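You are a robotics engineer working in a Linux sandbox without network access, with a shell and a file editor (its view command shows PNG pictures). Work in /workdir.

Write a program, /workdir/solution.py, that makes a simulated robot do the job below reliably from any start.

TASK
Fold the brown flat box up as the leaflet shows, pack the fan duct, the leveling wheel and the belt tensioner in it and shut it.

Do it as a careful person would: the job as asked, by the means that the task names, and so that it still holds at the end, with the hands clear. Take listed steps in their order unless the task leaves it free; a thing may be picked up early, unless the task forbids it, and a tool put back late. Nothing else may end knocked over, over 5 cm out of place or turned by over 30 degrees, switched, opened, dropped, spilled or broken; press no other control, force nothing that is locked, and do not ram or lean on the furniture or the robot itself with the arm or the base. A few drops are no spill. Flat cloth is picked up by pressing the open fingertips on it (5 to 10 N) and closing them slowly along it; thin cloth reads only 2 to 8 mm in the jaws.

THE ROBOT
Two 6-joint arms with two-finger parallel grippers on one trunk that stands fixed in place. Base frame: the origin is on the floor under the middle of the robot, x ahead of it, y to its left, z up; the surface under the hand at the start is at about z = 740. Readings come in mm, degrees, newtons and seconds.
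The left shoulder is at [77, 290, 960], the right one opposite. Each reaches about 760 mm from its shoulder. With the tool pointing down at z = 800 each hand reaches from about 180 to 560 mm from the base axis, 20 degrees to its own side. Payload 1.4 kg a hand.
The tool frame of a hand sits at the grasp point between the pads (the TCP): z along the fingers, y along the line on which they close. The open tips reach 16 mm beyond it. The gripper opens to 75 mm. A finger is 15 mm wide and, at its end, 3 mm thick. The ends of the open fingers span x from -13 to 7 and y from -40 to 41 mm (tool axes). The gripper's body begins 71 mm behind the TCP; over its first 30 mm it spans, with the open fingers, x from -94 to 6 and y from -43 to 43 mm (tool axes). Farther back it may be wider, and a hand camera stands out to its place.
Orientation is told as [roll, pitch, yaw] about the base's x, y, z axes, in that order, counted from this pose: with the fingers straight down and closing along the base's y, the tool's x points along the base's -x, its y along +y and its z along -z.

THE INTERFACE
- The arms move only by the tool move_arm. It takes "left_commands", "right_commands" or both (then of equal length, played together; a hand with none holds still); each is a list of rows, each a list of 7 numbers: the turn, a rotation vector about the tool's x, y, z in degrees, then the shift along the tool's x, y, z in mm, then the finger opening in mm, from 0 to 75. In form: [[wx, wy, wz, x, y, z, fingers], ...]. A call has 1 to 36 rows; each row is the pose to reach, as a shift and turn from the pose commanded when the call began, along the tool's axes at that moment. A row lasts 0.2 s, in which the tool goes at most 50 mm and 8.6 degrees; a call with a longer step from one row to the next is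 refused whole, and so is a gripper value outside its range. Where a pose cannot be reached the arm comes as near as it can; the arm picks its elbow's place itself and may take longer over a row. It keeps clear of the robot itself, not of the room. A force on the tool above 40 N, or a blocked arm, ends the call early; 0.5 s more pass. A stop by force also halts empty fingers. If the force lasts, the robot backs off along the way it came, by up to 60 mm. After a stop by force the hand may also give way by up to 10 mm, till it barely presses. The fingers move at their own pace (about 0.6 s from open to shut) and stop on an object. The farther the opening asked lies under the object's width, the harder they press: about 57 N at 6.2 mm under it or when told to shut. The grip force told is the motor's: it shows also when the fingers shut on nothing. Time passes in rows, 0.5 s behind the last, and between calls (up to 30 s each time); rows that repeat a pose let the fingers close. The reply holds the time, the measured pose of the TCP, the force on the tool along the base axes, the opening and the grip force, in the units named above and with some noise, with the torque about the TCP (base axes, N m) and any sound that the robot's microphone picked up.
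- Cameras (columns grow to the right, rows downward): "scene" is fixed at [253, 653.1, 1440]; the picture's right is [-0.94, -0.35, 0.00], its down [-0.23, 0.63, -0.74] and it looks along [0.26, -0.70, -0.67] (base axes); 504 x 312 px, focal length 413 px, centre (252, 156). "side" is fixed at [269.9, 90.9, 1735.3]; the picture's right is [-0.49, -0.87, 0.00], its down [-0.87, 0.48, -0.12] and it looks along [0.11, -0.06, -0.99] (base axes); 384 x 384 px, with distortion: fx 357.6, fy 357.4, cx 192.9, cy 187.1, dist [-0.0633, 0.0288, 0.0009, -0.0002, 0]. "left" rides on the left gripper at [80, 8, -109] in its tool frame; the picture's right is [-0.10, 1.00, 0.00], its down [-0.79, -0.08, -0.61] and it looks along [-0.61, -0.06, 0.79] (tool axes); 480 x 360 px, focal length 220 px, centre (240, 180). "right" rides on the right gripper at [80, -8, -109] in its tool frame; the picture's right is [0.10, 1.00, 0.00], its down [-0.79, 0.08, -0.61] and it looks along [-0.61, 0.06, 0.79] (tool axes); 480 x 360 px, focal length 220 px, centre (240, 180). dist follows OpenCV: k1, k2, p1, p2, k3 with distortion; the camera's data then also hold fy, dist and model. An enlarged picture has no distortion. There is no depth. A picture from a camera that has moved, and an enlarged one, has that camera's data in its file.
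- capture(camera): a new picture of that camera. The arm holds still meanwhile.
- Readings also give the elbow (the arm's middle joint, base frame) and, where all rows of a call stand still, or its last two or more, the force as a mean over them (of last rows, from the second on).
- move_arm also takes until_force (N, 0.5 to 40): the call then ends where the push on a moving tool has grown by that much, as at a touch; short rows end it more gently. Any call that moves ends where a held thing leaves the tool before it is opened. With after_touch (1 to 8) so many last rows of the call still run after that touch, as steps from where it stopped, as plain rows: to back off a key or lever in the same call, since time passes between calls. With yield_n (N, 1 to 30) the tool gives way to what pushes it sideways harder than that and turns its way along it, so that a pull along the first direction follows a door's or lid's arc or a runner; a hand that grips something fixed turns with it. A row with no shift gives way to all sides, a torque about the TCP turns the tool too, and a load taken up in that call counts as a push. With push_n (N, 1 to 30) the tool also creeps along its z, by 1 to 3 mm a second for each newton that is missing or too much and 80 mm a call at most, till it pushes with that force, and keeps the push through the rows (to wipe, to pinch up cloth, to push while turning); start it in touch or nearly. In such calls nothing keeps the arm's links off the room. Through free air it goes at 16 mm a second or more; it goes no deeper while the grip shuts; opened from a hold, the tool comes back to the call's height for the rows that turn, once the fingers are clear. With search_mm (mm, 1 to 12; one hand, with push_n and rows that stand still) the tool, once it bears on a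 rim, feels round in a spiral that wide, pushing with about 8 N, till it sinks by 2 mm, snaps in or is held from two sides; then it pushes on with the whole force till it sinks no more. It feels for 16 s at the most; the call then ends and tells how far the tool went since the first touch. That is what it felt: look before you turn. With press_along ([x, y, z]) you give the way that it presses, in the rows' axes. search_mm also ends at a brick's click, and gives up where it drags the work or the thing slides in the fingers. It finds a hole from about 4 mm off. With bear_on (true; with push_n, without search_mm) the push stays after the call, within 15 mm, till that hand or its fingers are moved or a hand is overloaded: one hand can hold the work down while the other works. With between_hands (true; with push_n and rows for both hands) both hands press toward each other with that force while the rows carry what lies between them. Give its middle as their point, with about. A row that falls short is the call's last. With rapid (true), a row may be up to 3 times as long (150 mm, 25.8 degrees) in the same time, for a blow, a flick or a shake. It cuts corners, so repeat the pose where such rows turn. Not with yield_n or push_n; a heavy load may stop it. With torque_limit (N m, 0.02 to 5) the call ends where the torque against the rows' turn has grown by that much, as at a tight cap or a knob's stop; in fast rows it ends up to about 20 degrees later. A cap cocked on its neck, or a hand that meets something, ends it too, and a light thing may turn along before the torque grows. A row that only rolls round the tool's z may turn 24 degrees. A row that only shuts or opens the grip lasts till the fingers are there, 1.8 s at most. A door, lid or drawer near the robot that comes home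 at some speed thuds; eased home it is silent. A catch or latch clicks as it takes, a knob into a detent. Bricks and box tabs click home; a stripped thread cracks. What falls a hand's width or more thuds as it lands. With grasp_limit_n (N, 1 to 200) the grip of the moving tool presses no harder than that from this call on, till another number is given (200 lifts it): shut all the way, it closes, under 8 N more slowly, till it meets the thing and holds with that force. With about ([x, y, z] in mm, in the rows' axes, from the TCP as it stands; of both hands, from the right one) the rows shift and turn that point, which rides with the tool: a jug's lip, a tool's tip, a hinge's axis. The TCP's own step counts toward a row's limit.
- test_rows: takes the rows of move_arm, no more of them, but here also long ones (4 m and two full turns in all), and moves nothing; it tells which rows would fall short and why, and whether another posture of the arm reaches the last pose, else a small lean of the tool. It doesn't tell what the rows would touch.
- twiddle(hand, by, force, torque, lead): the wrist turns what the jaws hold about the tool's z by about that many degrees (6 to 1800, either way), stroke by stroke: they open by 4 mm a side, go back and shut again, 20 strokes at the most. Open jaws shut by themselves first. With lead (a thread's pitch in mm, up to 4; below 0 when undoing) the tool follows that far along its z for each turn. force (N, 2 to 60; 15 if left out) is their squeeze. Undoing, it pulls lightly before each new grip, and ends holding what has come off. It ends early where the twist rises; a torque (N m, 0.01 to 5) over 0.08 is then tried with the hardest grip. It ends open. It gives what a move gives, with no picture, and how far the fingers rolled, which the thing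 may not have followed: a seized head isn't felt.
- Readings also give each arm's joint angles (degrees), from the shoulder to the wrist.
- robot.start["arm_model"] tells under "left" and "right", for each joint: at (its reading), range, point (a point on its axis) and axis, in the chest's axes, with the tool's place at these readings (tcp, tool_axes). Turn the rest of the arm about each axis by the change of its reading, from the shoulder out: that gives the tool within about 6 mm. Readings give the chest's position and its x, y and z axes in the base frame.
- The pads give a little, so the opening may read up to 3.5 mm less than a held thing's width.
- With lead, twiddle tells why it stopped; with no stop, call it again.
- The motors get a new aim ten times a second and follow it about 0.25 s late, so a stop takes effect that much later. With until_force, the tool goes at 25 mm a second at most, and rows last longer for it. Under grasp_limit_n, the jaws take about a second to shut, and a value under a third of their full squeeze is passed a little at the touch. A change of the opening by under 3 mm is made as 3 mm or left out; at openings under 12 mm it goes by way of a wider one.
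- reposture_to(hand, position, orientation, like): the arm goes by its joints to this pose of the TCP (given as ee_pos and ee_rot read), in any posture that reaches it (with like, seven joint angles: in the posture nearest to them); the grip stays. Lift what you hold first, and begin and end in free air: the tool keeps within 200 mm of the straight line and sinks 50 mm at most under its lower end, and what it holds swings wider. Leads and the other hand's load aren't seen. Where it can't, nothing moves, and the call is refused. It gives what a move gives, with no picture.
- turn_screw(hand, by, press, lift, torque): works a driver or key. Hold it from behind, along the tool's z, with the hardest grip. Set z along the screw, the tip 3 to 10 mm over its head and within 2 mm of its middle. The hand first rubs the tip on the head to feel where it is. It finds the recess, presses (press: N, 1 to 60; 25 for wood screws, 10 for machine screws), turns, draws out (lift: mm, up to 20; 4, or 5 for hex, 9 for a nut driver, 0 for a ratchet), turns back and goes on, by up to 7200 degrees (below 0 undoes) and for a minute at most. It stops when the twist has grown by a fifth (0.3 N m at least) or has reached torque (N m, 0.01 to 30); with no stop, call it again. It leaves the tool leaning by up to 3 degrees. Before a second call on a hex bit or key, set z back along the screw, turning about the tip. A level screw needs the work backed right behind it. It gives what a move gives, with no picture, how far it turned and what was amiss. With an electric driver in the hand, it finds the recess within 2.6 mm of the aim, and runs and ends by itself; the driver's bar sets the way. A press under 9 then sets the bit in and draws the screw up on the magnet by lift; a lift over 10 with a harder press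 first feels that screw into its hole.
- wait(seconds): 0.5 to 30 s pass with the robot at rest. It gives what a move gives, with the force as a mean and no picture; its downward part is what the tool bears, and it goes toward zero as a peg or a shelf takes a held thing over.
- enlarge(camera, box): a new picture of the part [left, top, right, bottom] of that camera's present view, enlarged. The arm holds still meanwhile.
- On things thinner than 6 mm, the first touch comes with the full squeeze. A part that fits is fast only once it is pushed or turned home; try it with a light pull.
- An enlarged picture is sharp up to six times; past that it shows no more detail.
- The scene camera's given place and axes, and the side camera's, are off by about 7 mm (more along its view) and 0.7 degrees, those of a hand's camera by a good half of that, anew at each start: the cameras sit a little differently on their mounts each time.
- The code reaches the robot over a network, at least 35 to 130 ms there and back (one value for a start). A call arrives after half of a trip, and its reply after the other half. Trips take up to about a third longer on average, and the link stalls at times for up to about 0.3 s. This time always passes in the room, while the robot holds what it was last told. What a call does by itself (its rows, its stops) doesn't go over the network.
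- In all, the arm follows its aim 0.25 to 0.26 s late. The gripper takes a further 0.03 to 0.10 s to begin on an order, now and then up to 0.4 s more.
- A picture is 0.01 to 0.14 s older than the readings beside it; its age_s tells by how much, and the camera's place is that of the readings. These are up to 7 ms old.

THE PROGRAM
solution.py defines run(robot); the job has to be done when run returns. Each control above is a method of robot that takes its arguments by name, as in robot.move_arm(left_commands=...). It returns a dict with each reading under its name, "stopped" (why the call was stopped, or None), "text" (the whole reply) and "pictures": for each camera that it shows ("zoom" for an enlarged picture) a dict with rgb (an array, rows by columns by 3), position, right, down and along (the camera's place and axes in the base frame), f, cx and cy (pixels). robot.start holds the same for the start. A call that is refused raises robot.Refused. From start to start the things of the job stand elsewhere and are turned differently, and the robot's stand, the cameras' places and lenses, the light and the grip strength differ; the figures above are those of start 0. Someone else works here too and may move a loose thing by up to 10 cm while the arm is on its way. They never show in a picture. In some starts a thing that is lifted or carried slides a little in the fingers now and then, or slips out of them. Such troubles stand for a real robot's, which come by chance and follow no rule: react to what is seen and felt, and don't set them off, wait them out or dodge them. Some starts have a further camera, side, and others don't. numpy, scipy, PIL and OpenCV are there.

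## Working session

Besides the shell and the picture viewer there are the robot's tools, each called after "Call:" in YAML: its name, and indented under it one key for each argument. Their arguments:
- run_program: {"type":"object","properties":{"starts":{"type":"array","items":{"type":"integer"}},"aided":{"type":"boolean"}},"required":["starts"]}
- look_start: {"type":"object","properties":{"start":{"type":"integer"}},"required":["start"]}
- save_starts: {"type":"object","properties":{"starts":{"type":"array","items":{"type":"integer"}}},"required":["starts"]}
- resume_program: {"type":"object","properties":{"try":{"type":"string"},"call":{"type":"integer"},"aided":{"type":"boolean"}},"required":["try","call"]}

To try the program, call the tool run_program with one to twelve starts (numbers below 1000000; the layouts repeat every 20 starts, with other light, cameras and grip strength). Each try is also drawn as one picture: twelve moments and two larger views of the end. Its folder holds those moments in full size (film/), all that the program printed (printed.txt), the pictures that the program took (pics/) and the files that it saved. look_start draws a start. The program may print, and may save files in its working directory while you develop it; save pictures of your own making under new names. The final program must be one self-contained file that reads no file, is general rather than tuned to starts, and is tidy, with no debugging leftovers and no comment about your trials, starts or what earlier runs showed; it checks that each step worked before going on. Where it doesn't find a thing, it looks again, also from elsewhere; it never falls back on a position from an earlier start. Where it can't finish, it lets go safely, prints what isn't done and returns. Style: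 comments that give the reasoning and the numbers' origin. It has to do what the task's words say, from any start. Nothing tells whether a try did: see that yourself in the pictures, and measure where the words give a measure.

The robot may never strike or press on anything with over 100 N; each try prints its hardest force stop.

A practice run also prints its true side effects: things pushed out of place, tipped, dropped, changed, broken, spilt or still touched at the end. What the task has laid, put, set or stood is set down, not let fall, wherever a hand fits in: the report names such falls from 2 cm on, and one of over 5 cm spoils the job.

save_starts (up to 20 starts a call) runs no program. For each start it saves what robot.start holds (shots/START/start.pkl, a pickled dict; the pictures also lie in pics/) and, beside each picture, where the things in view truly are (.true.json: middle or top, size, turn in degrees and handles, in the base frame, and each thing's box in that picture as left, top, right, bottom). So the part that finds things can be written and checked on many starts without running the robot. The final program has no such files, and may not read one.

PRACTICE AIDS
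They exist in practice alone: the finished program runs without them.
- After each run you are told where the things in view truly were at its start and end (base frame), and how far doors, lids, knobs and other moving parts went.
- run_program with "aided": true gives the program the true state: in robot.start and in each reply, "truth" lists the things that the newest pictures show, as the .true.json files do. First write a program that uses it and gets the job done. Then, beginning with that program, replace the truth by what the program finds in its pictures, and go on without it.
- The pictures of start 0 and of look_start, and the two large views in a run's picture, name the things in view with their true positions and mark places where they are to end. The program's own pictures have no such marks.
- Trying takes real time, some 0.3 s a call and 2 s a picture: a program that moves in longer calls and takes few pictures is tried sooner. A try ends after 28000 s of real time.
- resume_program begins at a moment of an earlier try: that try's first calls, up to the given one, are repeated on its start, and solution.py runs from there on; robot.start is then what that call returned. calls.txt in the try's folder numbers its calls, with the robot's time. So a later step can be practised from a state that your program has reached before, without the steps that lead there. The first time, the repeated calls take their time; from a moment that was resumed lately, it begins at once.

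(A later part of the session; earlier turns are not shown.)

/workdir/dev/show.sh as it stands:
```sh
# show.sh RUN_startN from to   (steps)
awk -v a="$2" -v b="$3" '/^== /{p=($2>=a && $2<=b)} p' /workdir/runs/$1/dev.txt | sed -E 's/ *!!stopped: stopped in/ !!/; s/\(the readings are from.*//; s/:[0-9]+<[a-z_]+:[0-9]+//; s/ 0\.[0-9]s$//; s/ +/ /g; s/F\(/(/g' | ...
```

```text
truly, parts that move: brown flat box inner wall turns from 90 (shut) to 0 (open) degrees: 0 at the start, -8.7 to 109.2 on the way, 86.6 at the end; brown flat box wall top turns from 90 (shut) to 0 (open) degrees: -0 at the start, -0 to 97.3 on the way, 92.5 at the end; brown flat box front wall turns from 90 (shut) to 0 (open) degrees: -0 at the start, -0 to 91.4 on the way, 89.3 at the end; brown flat box left front ear turns from 90 (shut) to 0 (open) degrees: -0 at the start, -11.6 to 128.8 on the way, 89.5 at the end; brown flat box right front ear turns from 90 (shut) to 0 (open) degrees: -0 at the start, -11.5 to 127.5 on the way, 89.5 at the end; brown flat box left side turns from 90 (shut) to 0 (open) degrees: 0 at the start, 0 to 139.9 on the way, 89.7 at the end; brown flat box right side turns from 90 (shut) to 0 (open) degrees: 0 at the start, 0 to 139.9 on the way, 90.1 at the end; brown flat box back wall turns from 90 (shut) to 0 (open) degrees: -0 at the start, -0 to 87.9 on the way, 87.3 at the end
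The box is folded, packed and shut.

start 59: the program ran to its end; ended at 591 s after 294 calls; force stops 0; side effects: none; picture: runs/074_start59/film.png
truly, at the start (base frame, mm): brown flat box middle [346.0, 139.0, 741.0], turned -60.0 degrees; fan duct middle [356.0, -104.0, 753.0], turned -89.0 degrees; brown flat box inside top [348.0, 140.0, 743.0], turned -60.0 degrees; leveling wheel middle [436.0, -111.0, 753.0], turned -95.0 degrees; belt tensioner middle [516.0, -118.0, 753.0], turned -103.0 degrees; brown flat box back wall middle [423.0, 183.0, 741.0], turned to -0.0 degrees (shut 90.0, open 0.0); brown flat box left side middle [296.0, 229.0, 741.0], turned to 0.0 degrees (shut 90.0, open 0.0); brown flat box left back ear middle [372.0, 272.0, 741.0], turned to 0.0 degrees (shut 90.0, open 0.0); brown flat box front wall middle [270.0, 96.0, 741.0], turned to -0.0 degrees (shut 90.0, open 0.0); brown flat box right side middle [397.0, 50.0, 741.0], turned to 0.0 degrees (shut 90.0, open 0.0); brown flat box right back ear middle [473.0, 93.0, 741.0], turned to 0.0 degrees (shut 90.0, open 0.0); brown flat box wall top middle [248.0, 84.0, 741.0], turned to -0.0 degrees (shut 90.0, open 0.0); brown flat box left front ear middle [217.0, 184.0, 741.0], turned to -0.0 degrees (shut 90.0, open 0.0); brown flat box lid middle [495.0, 224.0, 741.0], turned to -0.0 degrees (shut 90.0, open 0.0); brown flat box left lid wing middle [452.0, 306.0, 741.0], turned to 0.0 degrees (shut 90.0, open 0.0); brown flat box inner wall middle [227.0, 72.0, 741.0], turned to 0.0 degrees (shut 90.0, open 0.0)
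truly, at the end (base frame, mm): brown flat box middle [374.0, 136.0, 741.0], turned 18.0 degrees; fan duct middle [333.0, 149.0, 752.0], turned 19.0 degrees; brown flat box inside top [373.0, 138.0, 743.0], turned 18.0 degrees; leveling wheel middle [398.0, 173.0, 752.0], turned -44.0 degrees; belt tensioner middle [380.0, 120.0, 752.0], turned 17.0 degrees; spares tray middle [436.0, -111.0, 744.0], turned -95.0 degrees; brown flat box left front ear middle [341.0, 59.0, 763.0], turned to 89.5 degrees (shut 90.0, open 0.0); brown flat box wall top middle [393.0, 76.0, 784.0], turned to 91.9 degrees (shut 90.0, open 0.0); brown flat box back wall middle [353.0, 201.0, 763.0], turned to 87.2 degrees (shut 90.0, open 0.0); brown flat box front wall middle [394.0, 73.0, 763.0], turned to 89.3 degrees (shut 90.0, open 0.0); brown flat box right back ear middle [408.0, 214.0, 763.0], turned to 89.3 degrees (shut 90.0, open 0.0); brown flat box inner wall middle [392.0, 80.0, 763.0], turned to 87.1 degrees (shut 90.0, open 0.0); brown flat box left back ear middle [300.0, 179.0, 763.0], turned to 89.3 degrees (shut 90.0, open 0.0); brown flat box lid flap middle [391.0, 84.0, 761.0], turned to 83.9 degrees (shut 90.0, open 0.0); brown flat box left side middle [296.0, 111.0, 763.0], turned to 89.7 degrees (shut 90.0, open 0.0); brown flat box left lid wing middle [299.0, 118.0, 765.0], turned to 91.1 degrees (shut 90.0, open 0.0)
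truly, parts that move: brown flat box back wall turns from 90 (shut) to 0 (open) degrees: -0 at the start, -0 to 88.4 on the way, 87.2 at the end; brown flat box left side turns from 90 (shut) to 0 (open) degrees: 0 at the start, -0.1 to 138.9 on the way, 89.7 at the end; brown flat box left back ear turns from 90 (shut) to 0 (open) degrees: 0 at the start, -9.4 to 149.1 on the way, 89.3 at the end; brown flat box front wall turns from 90 (shut) to 0 (open) degrees: -0 at the start, -0.1 to 92 on the way, 89.3 at the end; brown flat box right side turns from 90 (shut) to 0 (open) degrees: 0 at the start, 0 to 139.2 on the way, 89.8 at the end; brown flat box right back ear turns from 90 (shut) to 0 (open) degrees: 0 at the start, -10.1 to 148.7 on the way, 89.3 at the end; brown flat box wall top turns from 90 (shut) to 0 (open) degrees: -0 at the start, -0 to 97.2 on the way, 91.9 at the end; brown flat box left front ear turns from 90 (shut) to 0 (open) degrees: -0 at the start, -9.4 to 135.2 on the way, 89.5 at the end
The box is folded, packed and shut.
```

```bash
cd /workdir; for d in runs/074_start*; do echo $d $(grep END $d/dev.txt | sed "s/[{}':,]//g") ; grep -E 'PRINT|!!(stop|.*reach)|FAILED' $d/dev.txt | grep -v 'folded, packed' | cut -c1-200; done
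```

```text
runs/074_start21 END LS 90 LBE 89 BW 87 FW 89 LFE 90 WT 94 IW 85 RS 91 LW 91 RBE 89 RFE 90 RW 93 LID 96 LF 84
154 263 front_over:1401<lock_front:1430  R(-62 2 11) g16 F(-0 0 0) !!stopped: stopped in row 4 (right hand): the held thing left the tool; the commanded pose is now the measured one | box(371 161 84 0
runs/074_start26 END FW 89 WT 92 LS 90 LFE 90 IW 88 RS 90 BW 87 RFE 90 LBE 89 RBE 89 RW 90 LW 91 LID 96 LF 82
runs/074_start31 END FW 89 WT 92 LFE 90 IW 88 LS 90 RFE 90 RS 90 BW 87 LBE 89 RBE 89 LW 90 RW 92 LID 96 LF 84
162 289 front_over:1401<lock_front:1430  R(-65 1 11) g16 F(0 0 0) !!stopped: stopped in row 4 (right hand): the held thing left the tool; the commanded pose is now the measured one | box(358 191 83 0)
runs/074_start41 END LS 90 BW 87 LBE 89 FW 89 LFE 90 WT 95 RS 90 IW 84 RBE 89 LID 96 LW 92 RFE 90 RW 91 LF 84
147 242 front_over:1401<lock_front:1430  R(-63 6 11) g16 F(1 0 -1) !!stopped: stopped in row 4 (right hand): the held thing left the tool; the commanded pose is now the measured one | IW 108 WT 70 LS 
runs/074_start43 END FW 89 WT 91 RFE 90 IW 88 RS 90 LFE 90 LS 90 BW 87 RBE 89 LBE 89 LW 92 RW 90 LID 96 LF 84
162 274 front_over:1401<lock_front:1430  R(-61 2 9) g17 F(-1 0 -0) !!stopped: stopped in row 4 (right hand): the held thing left the tool; the commanded pose is now the measured one | box(356 153 85 0
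163 275 front_over:1401<lock_front:1430  L(25 25 4) g0 F(-0 -0 -0) R(-61 2 9) g15 F(-1 0 0) !!stopped: stopped in row 1 (right hand): the held thing left the tool; the commanded pose is now the measur
runs/074_start44 END WT 93 FW 89 IW 86 RFE 90 RS 90 LFE 90 LS 90 RBE 89 BW 87 LBE 89 LW 93 RW 89 LID 96 LF 84
147 246 front_over:1401<lock_front:1430  R(-64 5 9) g16 F(-1 1 0) !!stopped: stopped in row 4 (right hand): the held thing left the tool; the commanded pose is now the measured one | IW 102 WT 77 LS 8
runs/074_start45 END RFE 90 RS 90 FW 89 WT 92 IW 87 LFE 90 LS 90 RBE 89 BW 87 LBE 89 LW 90 RW 90 LID 96 LF 84
156 269 front_over:1401<lock_front:1430  R(-59 3 9) g15 F(0 -0 -0) !!stopped: stopped in row 4 (right hand): the held thing left the tool; the commanded pose is now the measured one | IW 97 WT 74
PRINT pack the leveling wheel: the leveling wheel is not in the fingers
runs/074_start47 END WT 92 IW 87 FW 89 RFE 90 LFE 90 RS 90 LS 90 BW 87 RBE 89 LBE 89 RW 89 LW 90 LID 96 LF 84
152 262 front_over:1401<lock_front:1430  R(-60 3 8) g15 F(-1 0 0) !!stopped: stopped in row 4 (right hand): the held thing left the tool; the commanded pose is now the measured one | IW 98 WT 74
runs/074_start48 END LFE 90 FW 89 WT 91 LS 90 IW 88 LBE 89 RFE 90 BW 87 RS 90 RBE 89 LW 92 RW 92 LID 96 LF 84
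152 270 front_over:1401<lock_front:1430  R(-60 2 6) g14 F(-0 1 -1) !!stopped: stopped in row 4 (right hand): the held thing left the tool; the commanded pose is now the measured one | box(371 156 84 0
runs/074_start50 END IW 88 WT 91 FW 89 LFE 90 RFE 90 LS 90 RS 90 BW 87 LBE 89 RBE 89 RW 90 LW 92 LID 96 LF 84
154 274 front_over:1401<lock_front:1430  R(-64 1 12) g16 F(0 1 0) !!stopped: stopped in row 4 (right hand): the held thing left the tool; the commanded pose is now the measured one | box(377 159 85 0)
runs/074_start57 END IW 87 WT 92 FW 89 LFE 90 RFE 90 LS 90 RS 90 BW 87 LBE 89 RBE 89 LW 93 RW 91 LID 96 LF 84
154 283 front_over:1401<lock_front:1430  R(-63 3 8) g16 F(-1 -1 -1) !!stopped: stopped in row 3 (right hand): the held thing left the tool; the commanded pose is now the measured one | box(367 156 84 
runs/074_start59 END BW 87 LS 90 LBE 89 FW 89 RS 90 RBE 89 WT 92 LFE 90 LID 96 LW 91 IW 87 RFE 90 RW 88 LF 84
152 267 front_over:1401<lock_front:1430  R(-62 3 8) g15 F(-1 1 -0) !!stopped: stopped in row 4 (right hand): the held thing left the tool; the commanded pose is now the measured one | box(373 156 84 0
```

View /workdir/runs/074_start45/film.png

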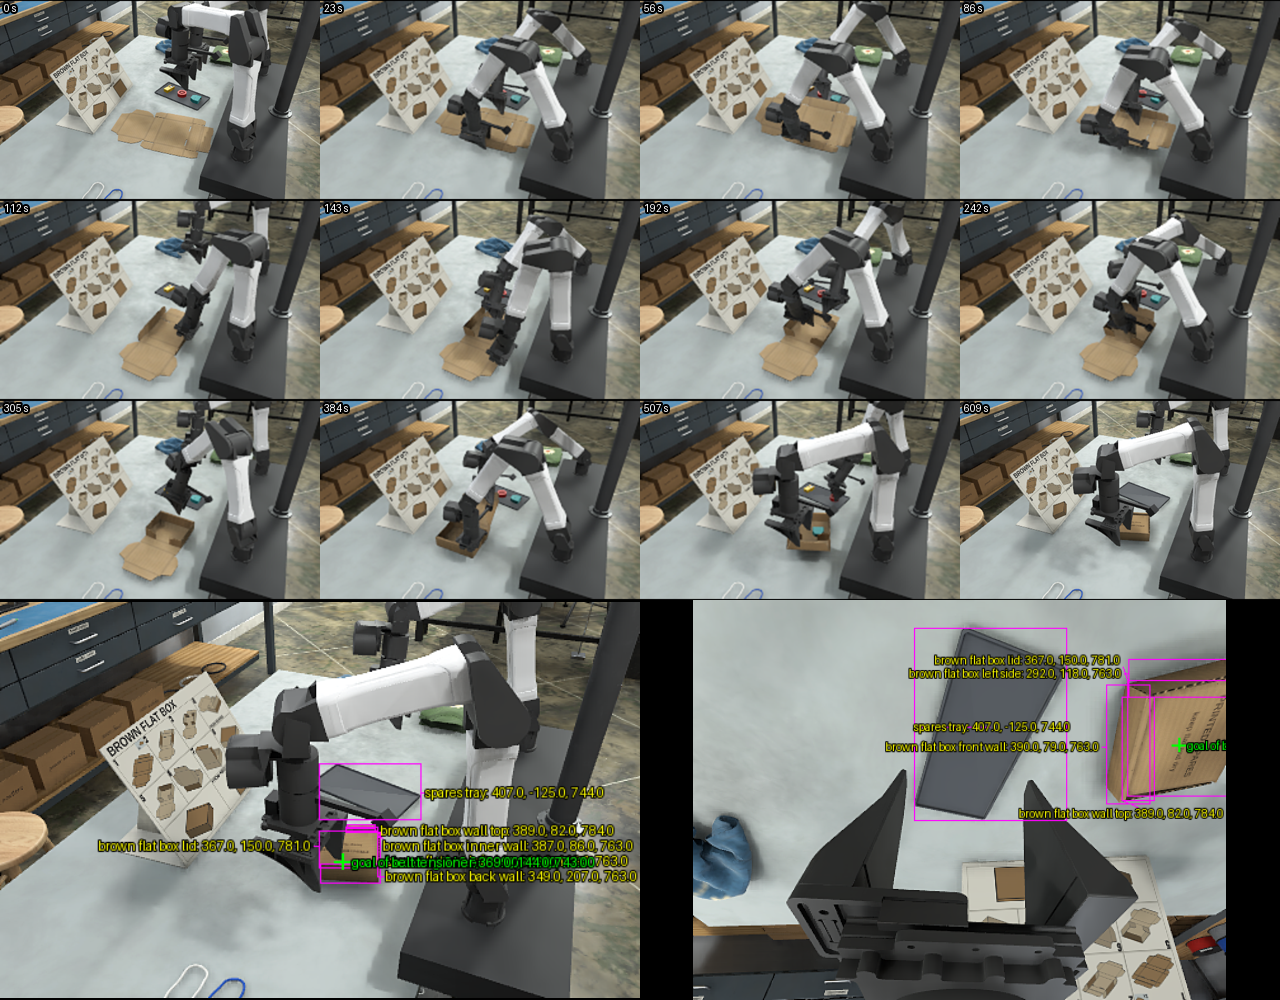

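```bash
cd /workdir; grep -H -E '^PRINT' runs/0[5-7]*/dev.txt | grep -v 'folded, packed' | sed -E 's/runs\///; s/\/dev.txt:PRINT//' | cut -c1-150 | awk -F' ' '{print}' | grep -E '^0(6[4-9]|7)' | head -70; echo; grep -H 'left the tool' runs/0[5-7]*/dev.txt | grep -v front_over | cut -c1-260 | head -20
```

```text
064_start15 start the right side: not yet
064_start15 start the right side: not yet
064_start15 start the right side: not yet
064_start15 Not done: could not start the right side.
065_start6 start the front wall: not yet
065_start6 start the front wall: not yet
069_start51 raise the front wall: not yet
069_start51 raise the front wall: not yet
069_start51 raise the front wall: not yet
069_start51 raise the front wall: not yet
069_start51 raise the front wall: not yet
069_start51 raise the front wall: not yet
069_start51 raise the front wall: not yet
069_start51 raise the front wall: not yet
069_start51 Not done: could not raise the front wall.
070_start51 raise the front wall: not yet
070_start51 lock the front wall: not yet
071_start29 fold the left wing in: not yet
071_start29 pack the belt tensioner: the belt tensioner is not in the fingers
071_start29 shut the lid: stopped in row 15 (left hand): the force on the tool passed its limit at 40 N (the readings are from after the stop); the co
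071_start36 start the right side: not yet
071_start36 fold the left wing in: not yet
071_start36 pack the fan duct: the fan duct is not in the fingers
071_start38 start the front wall: not yet
071_start52 start the right side: not yet
071_start52 start the front wall: stopped in row 1 (right hand): the arm was blocked (hand on something outside); the commanded pose is now the measur
071_start52 lock the front wall: stopped in row 2 (right hand): the force on the tool passed its limit at 40 N (the readings are from after the stop);
071_start55 fold the left wing in: not yet
071_start91 shut the lid: stopped in row 14 (left hand): the force on the tool passed its limit at 40 N (the readings are from after the stop); the co
072_start21 pack the leveling wheel: the leveling wheel is not in the fingers
072_start28 start the front wall: stopped in row 2 (right hand): the arm was blocked (hand on something outside); the commanded pose is now the measur
072_start28 start the front wall: not yet
072_start28 start the front wall: not yet
072_start28 start the front wall: not yet
072_start28 start the front wall: not yet
072_start28 start the front wall: not yet
072_start28 start the front wall: not yet
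072_start28 start the front wall: not yet
072_start28 Not done: could not start the front wall.
072_start37 shut the lid: stopped in row 3 (left hand): the force on the tool passed its limit at 40 N (the readings are from after the stop); the com
074_start45 pack the leveling wheel: the leveling wheel is not in the fingers
```

```bash
cd /workdir; sh dev/show.sh 074_start45 16 16 220
```

```text
== 16 pack the leveling wheel (call 241)
242 470 travel R(-277 80 69) g75 (1 -0 -0) 
243 PART r leveling wheel (408 -134 744 5) true(407 -125 753 -14) inbox(-274 51 4) whole 1
244 475 pack:1566 R(-274 52 10) g75 (-0 2 -1) | wheel(338 -115 753 -21 0)
245 479 pack:1567 R(-274 50 9) g0 (0 -0 0) 
246 480 pack:1568 R(-274 52 34) g0 (1 -2 -3) 
PRINT pack the leveling wheel: the leveling wheel is not in the fingers
247 481 let_go:918 L(284 -16 276) g75 (1 -5 3) 
248 483 let_go:918 R(-276 75 84) g20 (-0 -3 -1) 
249 485 travel R(-285 137 193) g75 (0 2 -3) 
250 488 travel L(14 37 227) g75 (2 1 -1) 
252 LOOK lr [sc 419 n 386 sh 0.95 su 5] at(374 141 108) err(-4 -3 0)
253 492 travel L(290 -11 220) g75 (-0 -2 1) 
254 496 travel R(-276 88 69) g75 (0 -2 1) 
255 PART r leveling wheel (342 -119 744 -121) true(338 -115 753 -21) inbox(-236 112 4) whole 1
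256 500 travel R(-245 145 70) g75 (-1 2 3) 
257 PART r leveling wheel (342 -119 744 2) true(338 -115 753 -21) inbox(-237 111 4) whole 1
258 504 pack:1566 R(-236 113 9) g75 (-1 1 1) 
259 507 pack:1567 R(-236 111 9) g45 (0 1 1) 
260 508 pack:1568 R(-236 112 35) g45 (0 0 -2) | wheel(337 -115 778 -20 0)
261 513 pack:1571 R(22 -32 65) g45 (-1 1 0) | wheel(396 172 805 25 1)
263 LOOK lr [sc 244 n 246 sh 0.92 su 3] at(372 142 109) err(-3 -2 1)
264 516 pack:1575 R(21 -33 11) g45 (0 1 0) | wheel(393 174 755 25 1)
265 518 pack:1582 R(22 -32 86) g75 (-0 -1 -0) | wheel(393 174 752 25 0)
267 LOOK lr [sc 250 n 253 sh 0.90 su 1] at(372 143 109) err(-2 -2 1)
267 PART r leveling wheel (397 173 744 175) true(393 174 752 25) inbox(21 -33 4) whole 1
```

Call:
run_program:
  starts: [62,69,72,73,74,75,76,78,1000,66,68,70]
  aided: true

```text
start 62: the program ran to its end; ended at 610 s after 306 calls; force stops 0; side effects: none; picture: runs/075_start62/film.png
truly, at the start (base frame, mm): brown flat box middle [417.0, 220.0, 741.0], turned -79.0 degrees; fan duct middle [458.0, -70.0, 753.0], turned -61.0 degrees; brown flat box inside top [419.0, 220.0, 743.0], turned -79.0 degrees; leveling wheel middle [532.0, -38.0, 753.0], turned -67.0 degrees; belt tensioner middle [605.0, -7.0, 753.0], turned -75.0 degrees; folded green t-shirt middle [380.0, -528.0, 750.0], turned -1.0 degrees; brown flat box inner wall middle [282.0, 193.0, 741.0], turned to 0.0 degrees (shut 90.0, open 0.0); brown flat box wall top middle [306.0, 198.0, 741.0], turned to -0.0 degrees (shut 90.0, open 0.0); brown flat box front wall middle [331.0, 202.0, 741.0], turned to -0.0 degrees (shut 90.0, open 0.0); brown flat box right front ear middle [349.0, 101.0, 741.0], turned to -0.0 degrees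 (shut 90.0, open 0.0); brown flat box left front ear middle [308.0, 303.0, 741.0], turned to -0.0 degrees (shut 90.0, open 0.0); brown flat box right side middle [437.0, 118.0, 741.0], turned to 0.0 degrees (shut 90.0, open 0.0); brown flat box left side middle [397.0, 321.0, 741.0], turned to 0.0 degrees (shut 90.0, open 0.0); brown flat box back wall middle [504.0, 237.0, 741.0], turned to -0.0 degrees (shut 90.0, open 0.0); brown flat box right back ear middle [523.0, 136.0, 741.0], turned to 0.0 degrees (shut 90.0, open 0.0); brown flat box left back ear middle [483.0, 338.0, 741.0], turned to 0.0 degrees (shut 90.0, open 0.0)
truly, at the end (base frame, mm): brown flat box middle [370.0, 136.0, 741.0], turned 18.0 degrees; fan duct middle [329.0, 150.0, 752.0], turned 17.0 degrees; brown flat box inside top [370.0, 137.0, 743.0], turned 18.0 degrees; leveling wheel middle [399.0, 181.0, 752.0], turned -12.0 degrees; belt tensioner middle [375.0, 124.0, 752.0], turned 17.0 degrees; brown flat box left front ear middle [338.0, 58.0, 763.0], turned to 89.5 degrees (shut 90.0, open 0.0); brown flat box wall top middle [390.0, 75.0, 785.0], turned to 90.4 degrees (shut 90.0, open 0.0); brown flat box front wall middle [391.0, 72.0, 763.0], turned to 89.3 degrees (shut 90.0, open 0.0); brown flat box inner wall middle [389.0, 79.0, 763.0], turned to 88.6 degrees (shut 90.0, open 0.0); brown flat box back wall middle [349.0, 200.0, 763.0], turned to 87.3 degrees (shut 90.0, open 0.0); brown flat box lid flap middle [387.0, 83.0, 761.0], turned to 83.7 degrees (shut 90.0, open 0.0); spares tray middle [532.0, -38.0, 744.0], turned -67.0 degrees; brown flat box right back ear middle [405.0, 213.0, 763.0], turned to 89.4 degrees (shut 90.0, open 0.0); brown flat box left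 back ear middle [296.0, 178.0, 763.0], turned to 89.4 degrees (shut 90.0, open 0.0); brown flat box left side middle [293.0, 110.0, 763.0], turned to 89.7 degrees (shut 90.0, open 0.0); brown flat box left lid wing middle [296.0, 117.0, 765.0], turned to 93.0 degrees (shut 90.0, open 0.0)
truly, parts that move: brown flat box inner wall turns from 90 (shut) to 0 (open) degrees: 0 at the start, -8.7 to 105.1 on the way, 88.6 at the end; brown flat box wall top turns from 90 (shut) to 0 (open) degrees: -0 at the start, -0 to 97.3 on the way, 90.4 at the end; brown flat box front wall turns from 90 (shut) to 0 (open) degrees: -0 at the start, -0.1 to 90.6 on the way, 89.3 at the end; brown flat box right front ear turns from 90 (shut) to 0 (open) degrees: -0 at the start, -13.5 to 132.1 on the way, 89.5 at the end; brown flat box left front ear turns from 90 (shut) to 0 (open) degrees: -0 at the start, -9.8 to 128.8 on the way, 89.5 at the end; brown flat box right side turns from 90 (shut) to 0 (open) degrees: 0 at the start, 0 to 140.8 on the way, 89.9 at the end; brown flat box left side turns from 90 (shut) to 0 (open) degrees: 0 at the start, 0 to 139.1 on the way, 89.7 at the end; brown flat box back wall turns from 90 (shut) to 0 (open) degrees: -0 at the start, -0 to 87.6 on the way, 87.3 at the end
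The box is folded, packed and shut.

start 69: the program ran to its end; ended at 582 s after 292 calls; force stops 0; side effects: none; picture: runs/075_start69/film.png
truly, at the start (base frame, mm): brown flat box middle [392.0, 67.0, 741.0], turned -76.0 degrees; fan duct middle [386.0, -228.0, 753.0], turned -60.0 degrees; brown flat box inside top [394.0, 67.0, 743.0], turned -76.0 degrees; leveling wheel middle [459.0, -196.0, 753.0], turned -66.0 degrees; belt tensioner middle [532.0, -163.0, 753.0], turned -74.0 degrees; brown flat box inner wall middle [258.0, 35.0, 741.0], turned to 0.0 degrees (shut 90.0, open 0.0); brown flat box wall top middle [282.0, 40.0, 741.0], turned to -0.0 degrees (shut 90.0, open 0.0); brown flat box front wall middle [306.0, 46.0, 741.0], turned to -0.0 degrees (shut 90.0, open 0.0); brown flat box left front ear middle [280.0, 146.0, 741.0], turned to -0.0 degrees (shut 90.0, open 0.0); brown flat box right front ear middle [328.0, -54.0, 741.0], turned to -0.0 degrees (shut 90.0, open 0.0); brown flat box left side middle [368.0, 167.0, 741.0], turned to 0.0 degrees (shut 90.0, open 0.0); brown flat box right side middle [416.0, -33.0, 741.0], turned to 0.0 degrees (shut 90.0, open 0.0); brown flat box back wall middle [478.0, 88.0, 741.0], turned to -0.0 degrees (shut 90.0, open 0.0); brown flat box left back ear middle [453.0, 187.0, 741.0], turned to 0.0 degrees (shut 90.0, open 0.0); brown flat box right back ear middle [501.0, -13.0, 741.0], turned to 0.0 degrees (shut 90.0, open 0.0); spares tray middle [459.0, -196.0, 744.0], turned -66.0 degrees
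truly, at the end (base frame, mm): brown flat box middle [372.0, 141.0, 741.0], turned 18.0 degrees; fan duct middle [328.0, 156.0, 752.0], turned 18.0 degrees; brown flat box inside top [371.0, 142.0, 743.0], turned 18.0 degrees; leveling wheel middle [396.0, 176.0, 752.0], turned -3.0 degrees; belt tensioner middle [379.0, 123.0, 752.0], turned 17.0 degrees; spares tray middle [459.0, -196.0, 744.0], turned -66.0 degrees; brown flat box left front ear middle [339.0, 64.0, 763.0], turned to 89.5 degrees (shut 90.0, open 0.0); brown flat box wall top middle [391.0, 80.0, 784.0], turned to 93.2 degrees (shut 90.0, open 0.0); brown flat box back wall middle [351.0, 205.0, 763.0], turned to 87.3 degrees (shut 90.0, open 0.0); brown flat box front wall middle [392.0, 77.0, 763.0], turned to 89.3 degrees (shut 90.0, open 0.0); brown flat box inner wall middle [390.0, 84.0, 763.0], turned to 85.9 degrees (shut 90.0, open 0.0); brown flat box right back ear middle [407.0, 219.0, 763.0], turned to 89.4 degrees (shut 90.0, open 0.0); brown flat box left back ear middle [298.0, 184.0, 763.0], turned to 89.3 degrees (shut 90.0, open 0.0); brown flat box lid flap middle [389.0, 88.0, 761.0], turned to 83.8 degrees (shut 90.0, open 0.0); brown flat box left side middle [294.0, 116.0, 763.0], turned to 89.7 degrees (shut 90.0, open 0.0); brown flat box right front ear middle [443.0, 97.0, 763.0], turned to 89.5 degrees (shut 90.0, open 0.0)
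truly, parts that move: brown flat box inner wall turns from 90 (shut) to 0 (open) degrees: 0 at the start, -8.9 to 108.6 on the way, 85.9 at the end; brown flat box wall top turns from 90 (shut) to 0 (open) degrees: -0 at the start, -0 to 97.6 on the way, 93.2 at the end; brown flat box front wall turns from 90 (shut) to 0 (open) degrees: -0 at the start, -0.1 to 93 on the way, 89.3 at the end; brown flat box left front ear turns from 90 (shut) to 0 (open) degrees: -0 at the start, -11.3 to 129.4 on the way, 89.5 at the end; brown flat box right front ear turns from 90 (shut) to 0 (open) degrees: -0 at the start, -10.8 to 131.8 on the way, 89.5 at the end; brown flat box left side turns from 90 (shut) to 0 (open) degrees: 0 at the start, -0.1 to 139.8 on the way, 89.7 at the end; brown flat box right side turns from 90 (shut) to 0 (open) degrees: 0 at the start, 0 to 139.6 on the way, 90.3 at the end; brown flat box back wall turns from 90 (shut) to 0 (open) degrees: -0 at the start, -0 to 87.4 on the way, 87.3 at the end
The box is folded, packed and shut.

start 72: the program ran to its end; ended at 621 s after 308 calls; force stops 0; side effects: none; picture: runs/075_start72/film.png
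truly, at the start (base frame, mm): brown flat box middle [404.0, 107.0, 741.0], turned -117.0 degrees; fan duct middle [384.0, -174.0, 753.0], turned -92.0 degrees; brown flat box inside top [406.0, 106.0, 743.0], turned -117.0 degrees; leveling wheel middle [463.0, -185.0, 753.0], turned -98.0 degrees; belt tensioner middle [542.0, -197.0, 753.0], turned -106.0 degrees; brown flat box front wall middle [326.0, 147.0, 741.0], turned to -0.0 degrees (shut 90.0, open 0.0); brown flat box right front ear middle [277.0, 56.0, 741.0], turned to -0.0 degrees (shut 90.0, open 0.0); brown flat box wall top middle [304.0, 158.0, 741.0], turned to -0.0 degrees (shut 90.0, open 0.0); brown flat box inner wall middle [282.0, 170.0, 741.0], turned to 0.0 degrees (shut 90.0, open 0.0); brown flat box right side middle [357.0, 15.0, 741.0], turned to 0.0 degrees (shut 90.0, open 0.0); brown flat box left front ear middle [371.0, 240.0, 741.0], turned to -0.0 degrees (shut 90.0, open 0.0); brown flat box back wall middle [483.0, 67.0, 741.0], turned to -0.0 degrees (shut 90.0, open 0.0); brown flat box right back ear middle [436.0, -25.0, 741.0], turned to 0.0 degrees (shut 90.0, open 0.0); brown flat box left side middle [452.0, 199.0, 741.0], turned to 0.0 degrees (shut 90.0, open 0.0); brown flat box left back ear middle [529.0, 158.0, 741.0], turned to 0.0 degrees (shut 90.0, open 0.0); brown flat box lid middle [557.0, 29.0, 741.0], turned to -0.0 degrees (shut 90.0, open 0.0)
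truly, at the end (base frame, mm): brown flat box middle [373.0, 137.0, 741.0], turned 18.0 degrees; fan duct middle [333.0, 148.0, 752.0], turned 19.0 degrees; brown flat box inside top [373.0, 139.0, 743.0], turned 18.0 degrees; leveling wheel middle [398.0, 169.0, 752.0], turned -36.0 degrees; belt tensioner middle [381.0, 119.0, 752.0], turned 18.0 degrees; spares tray middle [463.0, -185.0, 744.0], turned -98.0 degrees; brown flat box wall top middle [393.0, 77.0, 784.0], turned to 91.9 degrees (shut 90.0, open 0.0); brown flat box back wall middle [352.0, 202.0, 763.0], turned to 87.3 degrees (shut 90.0, open 0.0); brown flat box front wall middle [394.0, 74.0, 763.0], turned to 89.3 degrees (shut 90.0, open 0.0); brown flat box right back ear middle [408.0, 215.0, 763.0], turned to 89.4 degrees (shut 90.0, open 0.0); brown flat box inner wall middle [391.0, 80.0, 763.0], turned to 87.1 degrees (shut 90.0, open 0.0); brown flat box left back ear middle [299.0, 180.0, 763.0], turned to 89.3 degrees (shut 90.0, open 0.0); brown flat box lid flap middle [390.0, 85.0, 761.0], turned to 83.8 degrees (shut 90.0, open 0.0); brown flat box left side middle [295.0, 112.0, 763.0], turned to 89.7 degrees (shut 90.0, open 0.0); brown flat box right front ear middle [444.0, 94.0, 763.0], turned to 89.5 degrees (shut 90.0, open 0.0); brown flat box left lid wing middle [299.0, 119.0, 765.0], turned to 92.9 degrees (shut 90.0, open 0.0)
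truly, parts that move: brown flat box front wall turns from 90 (shut) to 0 (open) degrees: -0 at the start, -0.1 to 91.4 on the way, 89.3 at the end; brown flat box right front ear turns from 90 (shut) to 0 (open) degrees: -0 at the start, -14.5 to 135.4 on the way, 89.5 at the end; brown flat box wall top turns from 90 (shut) to 0 (open) degrees: -0 at the start, -0.4 to 96.6 on the way, 91.9 at the end; brown flat box inner wall turns from 90 (shut) to 0 (open) degrees: 0 at the start, -8 to 107.4 on the way, 87.1 at the end; brown flat box right side turns from 90 (shut) to 0 (open) degrees: 0 at the start, 0 to 141.3 on the way, 89.9 at the end; brown flat box left front ear turns from 90 (shut) to 0 (open) degrees: -0 at the start, -7.8 to 128.7 on the way, 89.5 at the end; brown flat box back wall turns from 90 (shut) to 0 (open) degrees: -0 at the start, -0 to 87.6 on the way, 87.3 at the end; brown flat box right back ear turns from 90 (shut) to 0 (open) degrees: 0 at the start, -14.5 to 151 on the way, 89.4 at the end
start the front wall: stopped in row 8 (right hand): the arm was blocked (hand on something outside); the commanded pose is now the measured one
The box is folded, packed and shut.

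start 73: the program ran to its end; ended at 594 s after 299 calls; force stops 0; side effects: none; picture: runs/075_start73/film.png
truly, at the start (base frame, mm): brown flat box middle [328.0, 144.0, 741.0], turned -58.0 degrees; fan duct middle [364.0, -107.0, 753.0], turned -103.0 degrees; brown flat box inside top [329.0, 145.0, 743.0], turned -58.0 degrees; leveling wheel middle [440.0, -133.0, 753.0], turned -109.0 degrees; belt tensioner middle [515.0, -159.0, 753.0], turned -117.0 degrees; brown flat box front wall middle [253.0, 97.0, 741.0], turned to -0.0 degrees (shut 90.0, open 0.0); spares tray middle [440.0, -133.0, 744.0], turned -109.0 degrees; brown flat box wall top middle [232.0, 84.0, 741.0], turned to -0.0 degrees (shut 90.0, open 0.0); brown flat box left side middle [273.0, 232.0, 741.0], turned to 0.0 degrees (shut 90.0, open 0.0); brown flat box right side middle [383.0, 57.0, 741.0], turned to 0.0 degrees (shut 90.0, open 0.0); brown flat box back wall middle [403.0, 191.0, 741.0], turned to -0.0 degrees (shut 90.0, open 0.0); brown flat box inner wall middle [211.0, 71.0, 741.0], turned to 0.0 degrees (shut 90.0, open 0.0); brown flat box left front ear middle [197.0, 184.0, 741.0], turned to -0.0 degrees (shut 90.0, open 0.0); brown flat box right front ear middle [306.0, 9.0, 741.0], turned to -0.0 degrees (shut 90.0, open 0.0); brown flat box left back ear middle [347.0, 278.0, 741.0], turned to 0.0 degrees (shut 90.0, open 0.0); brown flat box right back ear middle [457.0, 104.0, 741.0], turned to 0.0 degrees (shut 90.0, open 0.0)
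truly, at the end (base frame, mm): brown flat box middle [376.0, 137.0, 741.0], turned 18.0 degrees; fan duct middle [335.0, 148.0, 752.0], turned 18.0 degrees; brown flat box inside top [375.0, 139.0, 743.0], turned 18.0 degrees; leveling wheel middle [401.0, 173.0, 752.0], turned -56.0 degrees; spares tray middle [440.0, -133.0, 744.0], turned -109.0 degrees; brown flat box left front ear middle [343.0, 60.0, 763.0], turned to 89.5 degrees (shut 90.0, open 0.0); brown flat box wall top middle [395.0, 77.0, 784.0], turned to 90.8 degrees (shut 90.0, open 0.0); brown flat box back wall middle [355.0, 202.0, 763.0], turned to 87.3 degrees (shut 90.0, open 0.0); brown flat box front wall middle [396.0, 74.0, 763.0], turned to 89.3 degrees (shut 90.0, open 0.0); brown flat box right back ear middle [410.0, 215.0, 763.0], turned to 89.4 degrees (shut 90.0, open 0.0); brown flat box left back ear middle [302.0, 180.0, 763.0], turned to 89.3 degrees (shut 90.0, open 0.0); brown flat box inner wall middle [394.0, 81.0, 763.0], turned to 88.3 degrees (shut 90.0, open 0.0); brown flat box left side middle [298.0, 112.0, 763.0], turned to 89.7 degrees (shut 90.0, open 0.0); brown flat box left lid wing middle [301.0, 119.0, 765.0], turned to 92.1 degrees (shut 90.0, open 0.0); brown flat box right front ear middle [447.0, 94.0, 763.0], turned to 89.6 degrees (shut 90.0, open 0.0); brown flat box lid middle [373.0, 144.0, 781.0], turned to 95.6 degrees (shut 90.0, open 0.0)
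truly, parts that move: brown flat box front wall turns from 90 (shut) to 0 (open) degrees: -0 at the start, -0.1 to 91.9 on the way, 89.3 at the end; brown flat box wall top turns from 90 (shut) to 0 (open) degrees: -0 at the start, -0 to 97.3 on the way, 90.8 at the end; brown flat box left side turns from 90 (shut) to 0 (open) degrees: 0 at the start, 0 to 139.7 on the way, 89.7 at the end; brown flat box right side turns from 90 (shut) to 0 (open) degrees: 0 at the start, 0 to 140.2 on the way, 90.7 at the end; brown flat box back wall turns from 90 (shut) to 0 (open) degrees: -0 at the start, -0 to 88.3 on the way, 87.3 at the end; brown flat box inner wall turns from 90 (shut) to 0 (open) degrees: 0 at the start, -8.3 to 108.8 on the way, 88.3 at the end; brown flat box left front ear turns from 90 (shut) to 0 (open) degrees: -0 at the start, -11.2 to 132.6 on the way, 89.5 at the end; brown flat box right front ear turns from 90 (shut) to 0 (open) degrees: -0 at the start, -12.1 to 127.1 on the way, 89.6 at the end
pack the belt tensioner: the belt tensioner is not in the fingers
The box is folded, packed and shut.

start 74: the program ran to its end; ended at 573 s after 279 calls; force stops 0; side effects: none; picture: runs/075_start74/film.png
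truly, at the start (base frame, mm): brown flat box middle [354.0, 60.0, 741.0], turned -93.0 degrees; fan duct middle [324.0, -186.0, 753.0], turned -88.0 degrees; brown flat box inside top [355.0, 60.0, 743.0], turned -93.0 degrees; leveling wheel middle [404.0, -193.0, 753.0], turned -94.0 degrees; belt tensioner middle [483.0, -199.0, 753.0], turned -102.0 degrees; brown flat box front wall middle [266.0, 64.0, 741.0], turned to -0.0 degrees (shut 90.0, open 0.0); spares tray middle [404.0, -193.0, 744.0], turned -94.0 degrees; brown flat box wall top middle [241.0, 65.0, 741.0], turned to -0.0 degrees (shut 90.0, open 0.0); brown flat box inner wall middle [216.0, 67.0, 741.0], turned to 0.0 degrees (shut 90.0, open 0.0); brown flat box left front ear middle [268.0, 167.0, 741.0], turned to -0.0 degrees (shut 90.0, open 0.0); brown flat box right front ear middle [259.0, -39.0, 741.0], turned to -0.0 degrees (shut 90.0, open 0.0); brown flat box left side middle [359.0, 163.0, 741.0], turned to 0.0 degrees (shut 90.0, open 0.0); brown flat box right side middle [349.0, -43.0, 741.0], turned to 0.0 degrees (shut 90.0, open 0.0); brown flat box back wall middle [442.0, 56.0, 741.0], turned to -0.0 degrees (shut 90.0, open 0.0); brown flat box left back ear middle [446.0, 159.0, 741.0], turned to 0.0 degrees (shut 90.0, open 0.0); brown flat box right back ear middle [437.0, -47.0, 741.0], turned to 0.0 degrees (shut 90.0, open 0.0)
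truly, at the end (base frame, mm): brown flat box middle [371.0, 141.0, 741.0], turned 18.0 degrees; fan duct middle [330.0, 155.0, 752.0], turned 18.0 degrees; brown flat box inside top [371.0, 143.0, 743.0], turned 18.0 degrees; leveling wheel middle [397.0, 177.0, 752.0], turned -32.0 degrees; belt tensioner middle [376.0, 126.0, 752.0], turned 17.0 degrees; spares tray middle [404.0, -193.0, 744.0], turned -94.0 degrees; brown flat box left front ear middle [338.0, 64.0, 763.0], turned to 89.5 degrees (shut 90.0, open 0.0); brown flat box back wall middle [351.0, 206.0, 763.0], turned to 87.3 degrees (shut 90.0, open 0.0); brown flat box wall top middle [390.0, 81.0, 784.0], turned to 91.7 degrees (shut 90.0, open 0.0); brown flat box right back ear middle [406.0, 219.0, 763.0], turned to 89.4 degrees (shut 90.0, open 0.0); brown flat box front wall middle [391.0, 77.0, 763.0], turned to 89.3 degrees (shut 90.0, open 0.0); brown flat box inner wall middle [389.0, 84.0, 763.0], turned to 87.4 degrees (shut 90.0, open 0.0); brown flat box lid flap middle [388.0, 89.0, 761.0], turned to 83.7 degrees (shut 90.0, open 0.0); brown flat box lid middle [369.0, 148.0, 781.0], turned to 95.8 degrees (shut 90.0, open 0.0); brown flat box left side middle [293.0, 116.0, 763.0], turned to 89.8 degrees (shut 90.0, open 0.0); brown flat box right front ear middle [442.0, 97.0, 763.0], turned to 89.5 degrees (shut 90.0, open 0.0)
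truly, parts that move: brown flat box front wall turns from 90 (shut) to 0 (open) degrees: -0 at the start, -0.1 to 91 on the way, 89.3 at the end; brown flat box wall top turns from 90 (shut) to 0 (open) degrees: -0 at the start, -0 to 97.2 on the way, 91.7 at the end; brown flat box inner wall turns from 90 (shut) to 0 (open) degrees: 0 at the start, -8.5 to 104.8 on the way, 87.4 at the end; brown flat box left front ear turns from 90 (shut) to 0 (open) degrees: -0 at the start, -6.4 to 130.6 on the way, 89.5 at the end; brown flat box right front ear turns from 90 (shut) to 0 (open) degrees: -0 at the start, -19.7 to 129.6 on the way, 89.5 at the end; brown flat box left side turns from 90 (shut) to 0 (open) degrees: 0 at the start, -0.1 to 137.5 on the way, 89.8 at the end; brown flat box right side turns from 90 (shut) to 0 (open) degrees: 0 at the start, 0 to 143.1 on the way, 90 at the end; brown flat box back wall turns from 90 (shut) to 0 (open) degrees: -0 at the start, -0 to 87.3 on the way, 87.3 at the end
The box is folded, packed and shut.

start 75: the program ran to its end; ended at 588 s after 290 calls; force stops 0; side effects: none; picture: runs/075_start75/film.png
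truly, at the start (base frame, mm): brown flat box middle [318.0, 114.0, 741.0], turned -86.0 degrees; fan duct middle [337.0, -98.0, 753.0], turned -105.0 degrees; brown flat box inside top [320.0, 114.0, 743.0], turned -86.0 degrees; leveling wheel middle [412.0, -127.0, 753.0], turned -111.0 degrees; belt tensioner middle [487.0, -155.0, 753.0], turned -119.0 degrees; brown flat box front wall middle [230.0, 108.0, 741.0], turned to -0.0 degrees (shut 90.0, open 0.0); brown flat box right side middle [325.0, 11.0, 741.0], turned to 0.0 degrees (shut 90.0, open 0.0); brown flat box back wall middle [406.0, 120.0, 741.0], turned to -0.0 degrees (shut 90.0, open 0.0); brown flat box wall top middle [205.0, 106.0, 741.0], turned to -0.0 degrees (shut 90.0, open 0.0); brown flat box left side middle [311.0, 216.0, 741.0], turned to 0.0 degrees (shut 90.0, open 0.0); brown flat box right front ear middle [235.0, 5.0, 741.0], turned to -0.0 degrees (shut 90.0, open 0.0); brown flat box inner wall middle [181.0, 104.0, 741.0], turned to 0.0 degrees (shut 90.0, open 0.0); brown flat box right back ear middle [413.0, 17.0, 741.0], turned to 0.0 degrees (shut 90.0, open 0.0); brown flat box left front ear middle [221.0, 210.0, 741.0], turned to -0.0 degrees (shut 90.0, open 0.0); brown flat box left back ear middle [399.0, 222.0, 741.0], turned to 0.0 degrees (shut 90.0, open 0.0); brown flat box lid middle [489.0, 125.0, 741.0], turned to -0.0 degrees (shut 90.0, open 0.0)
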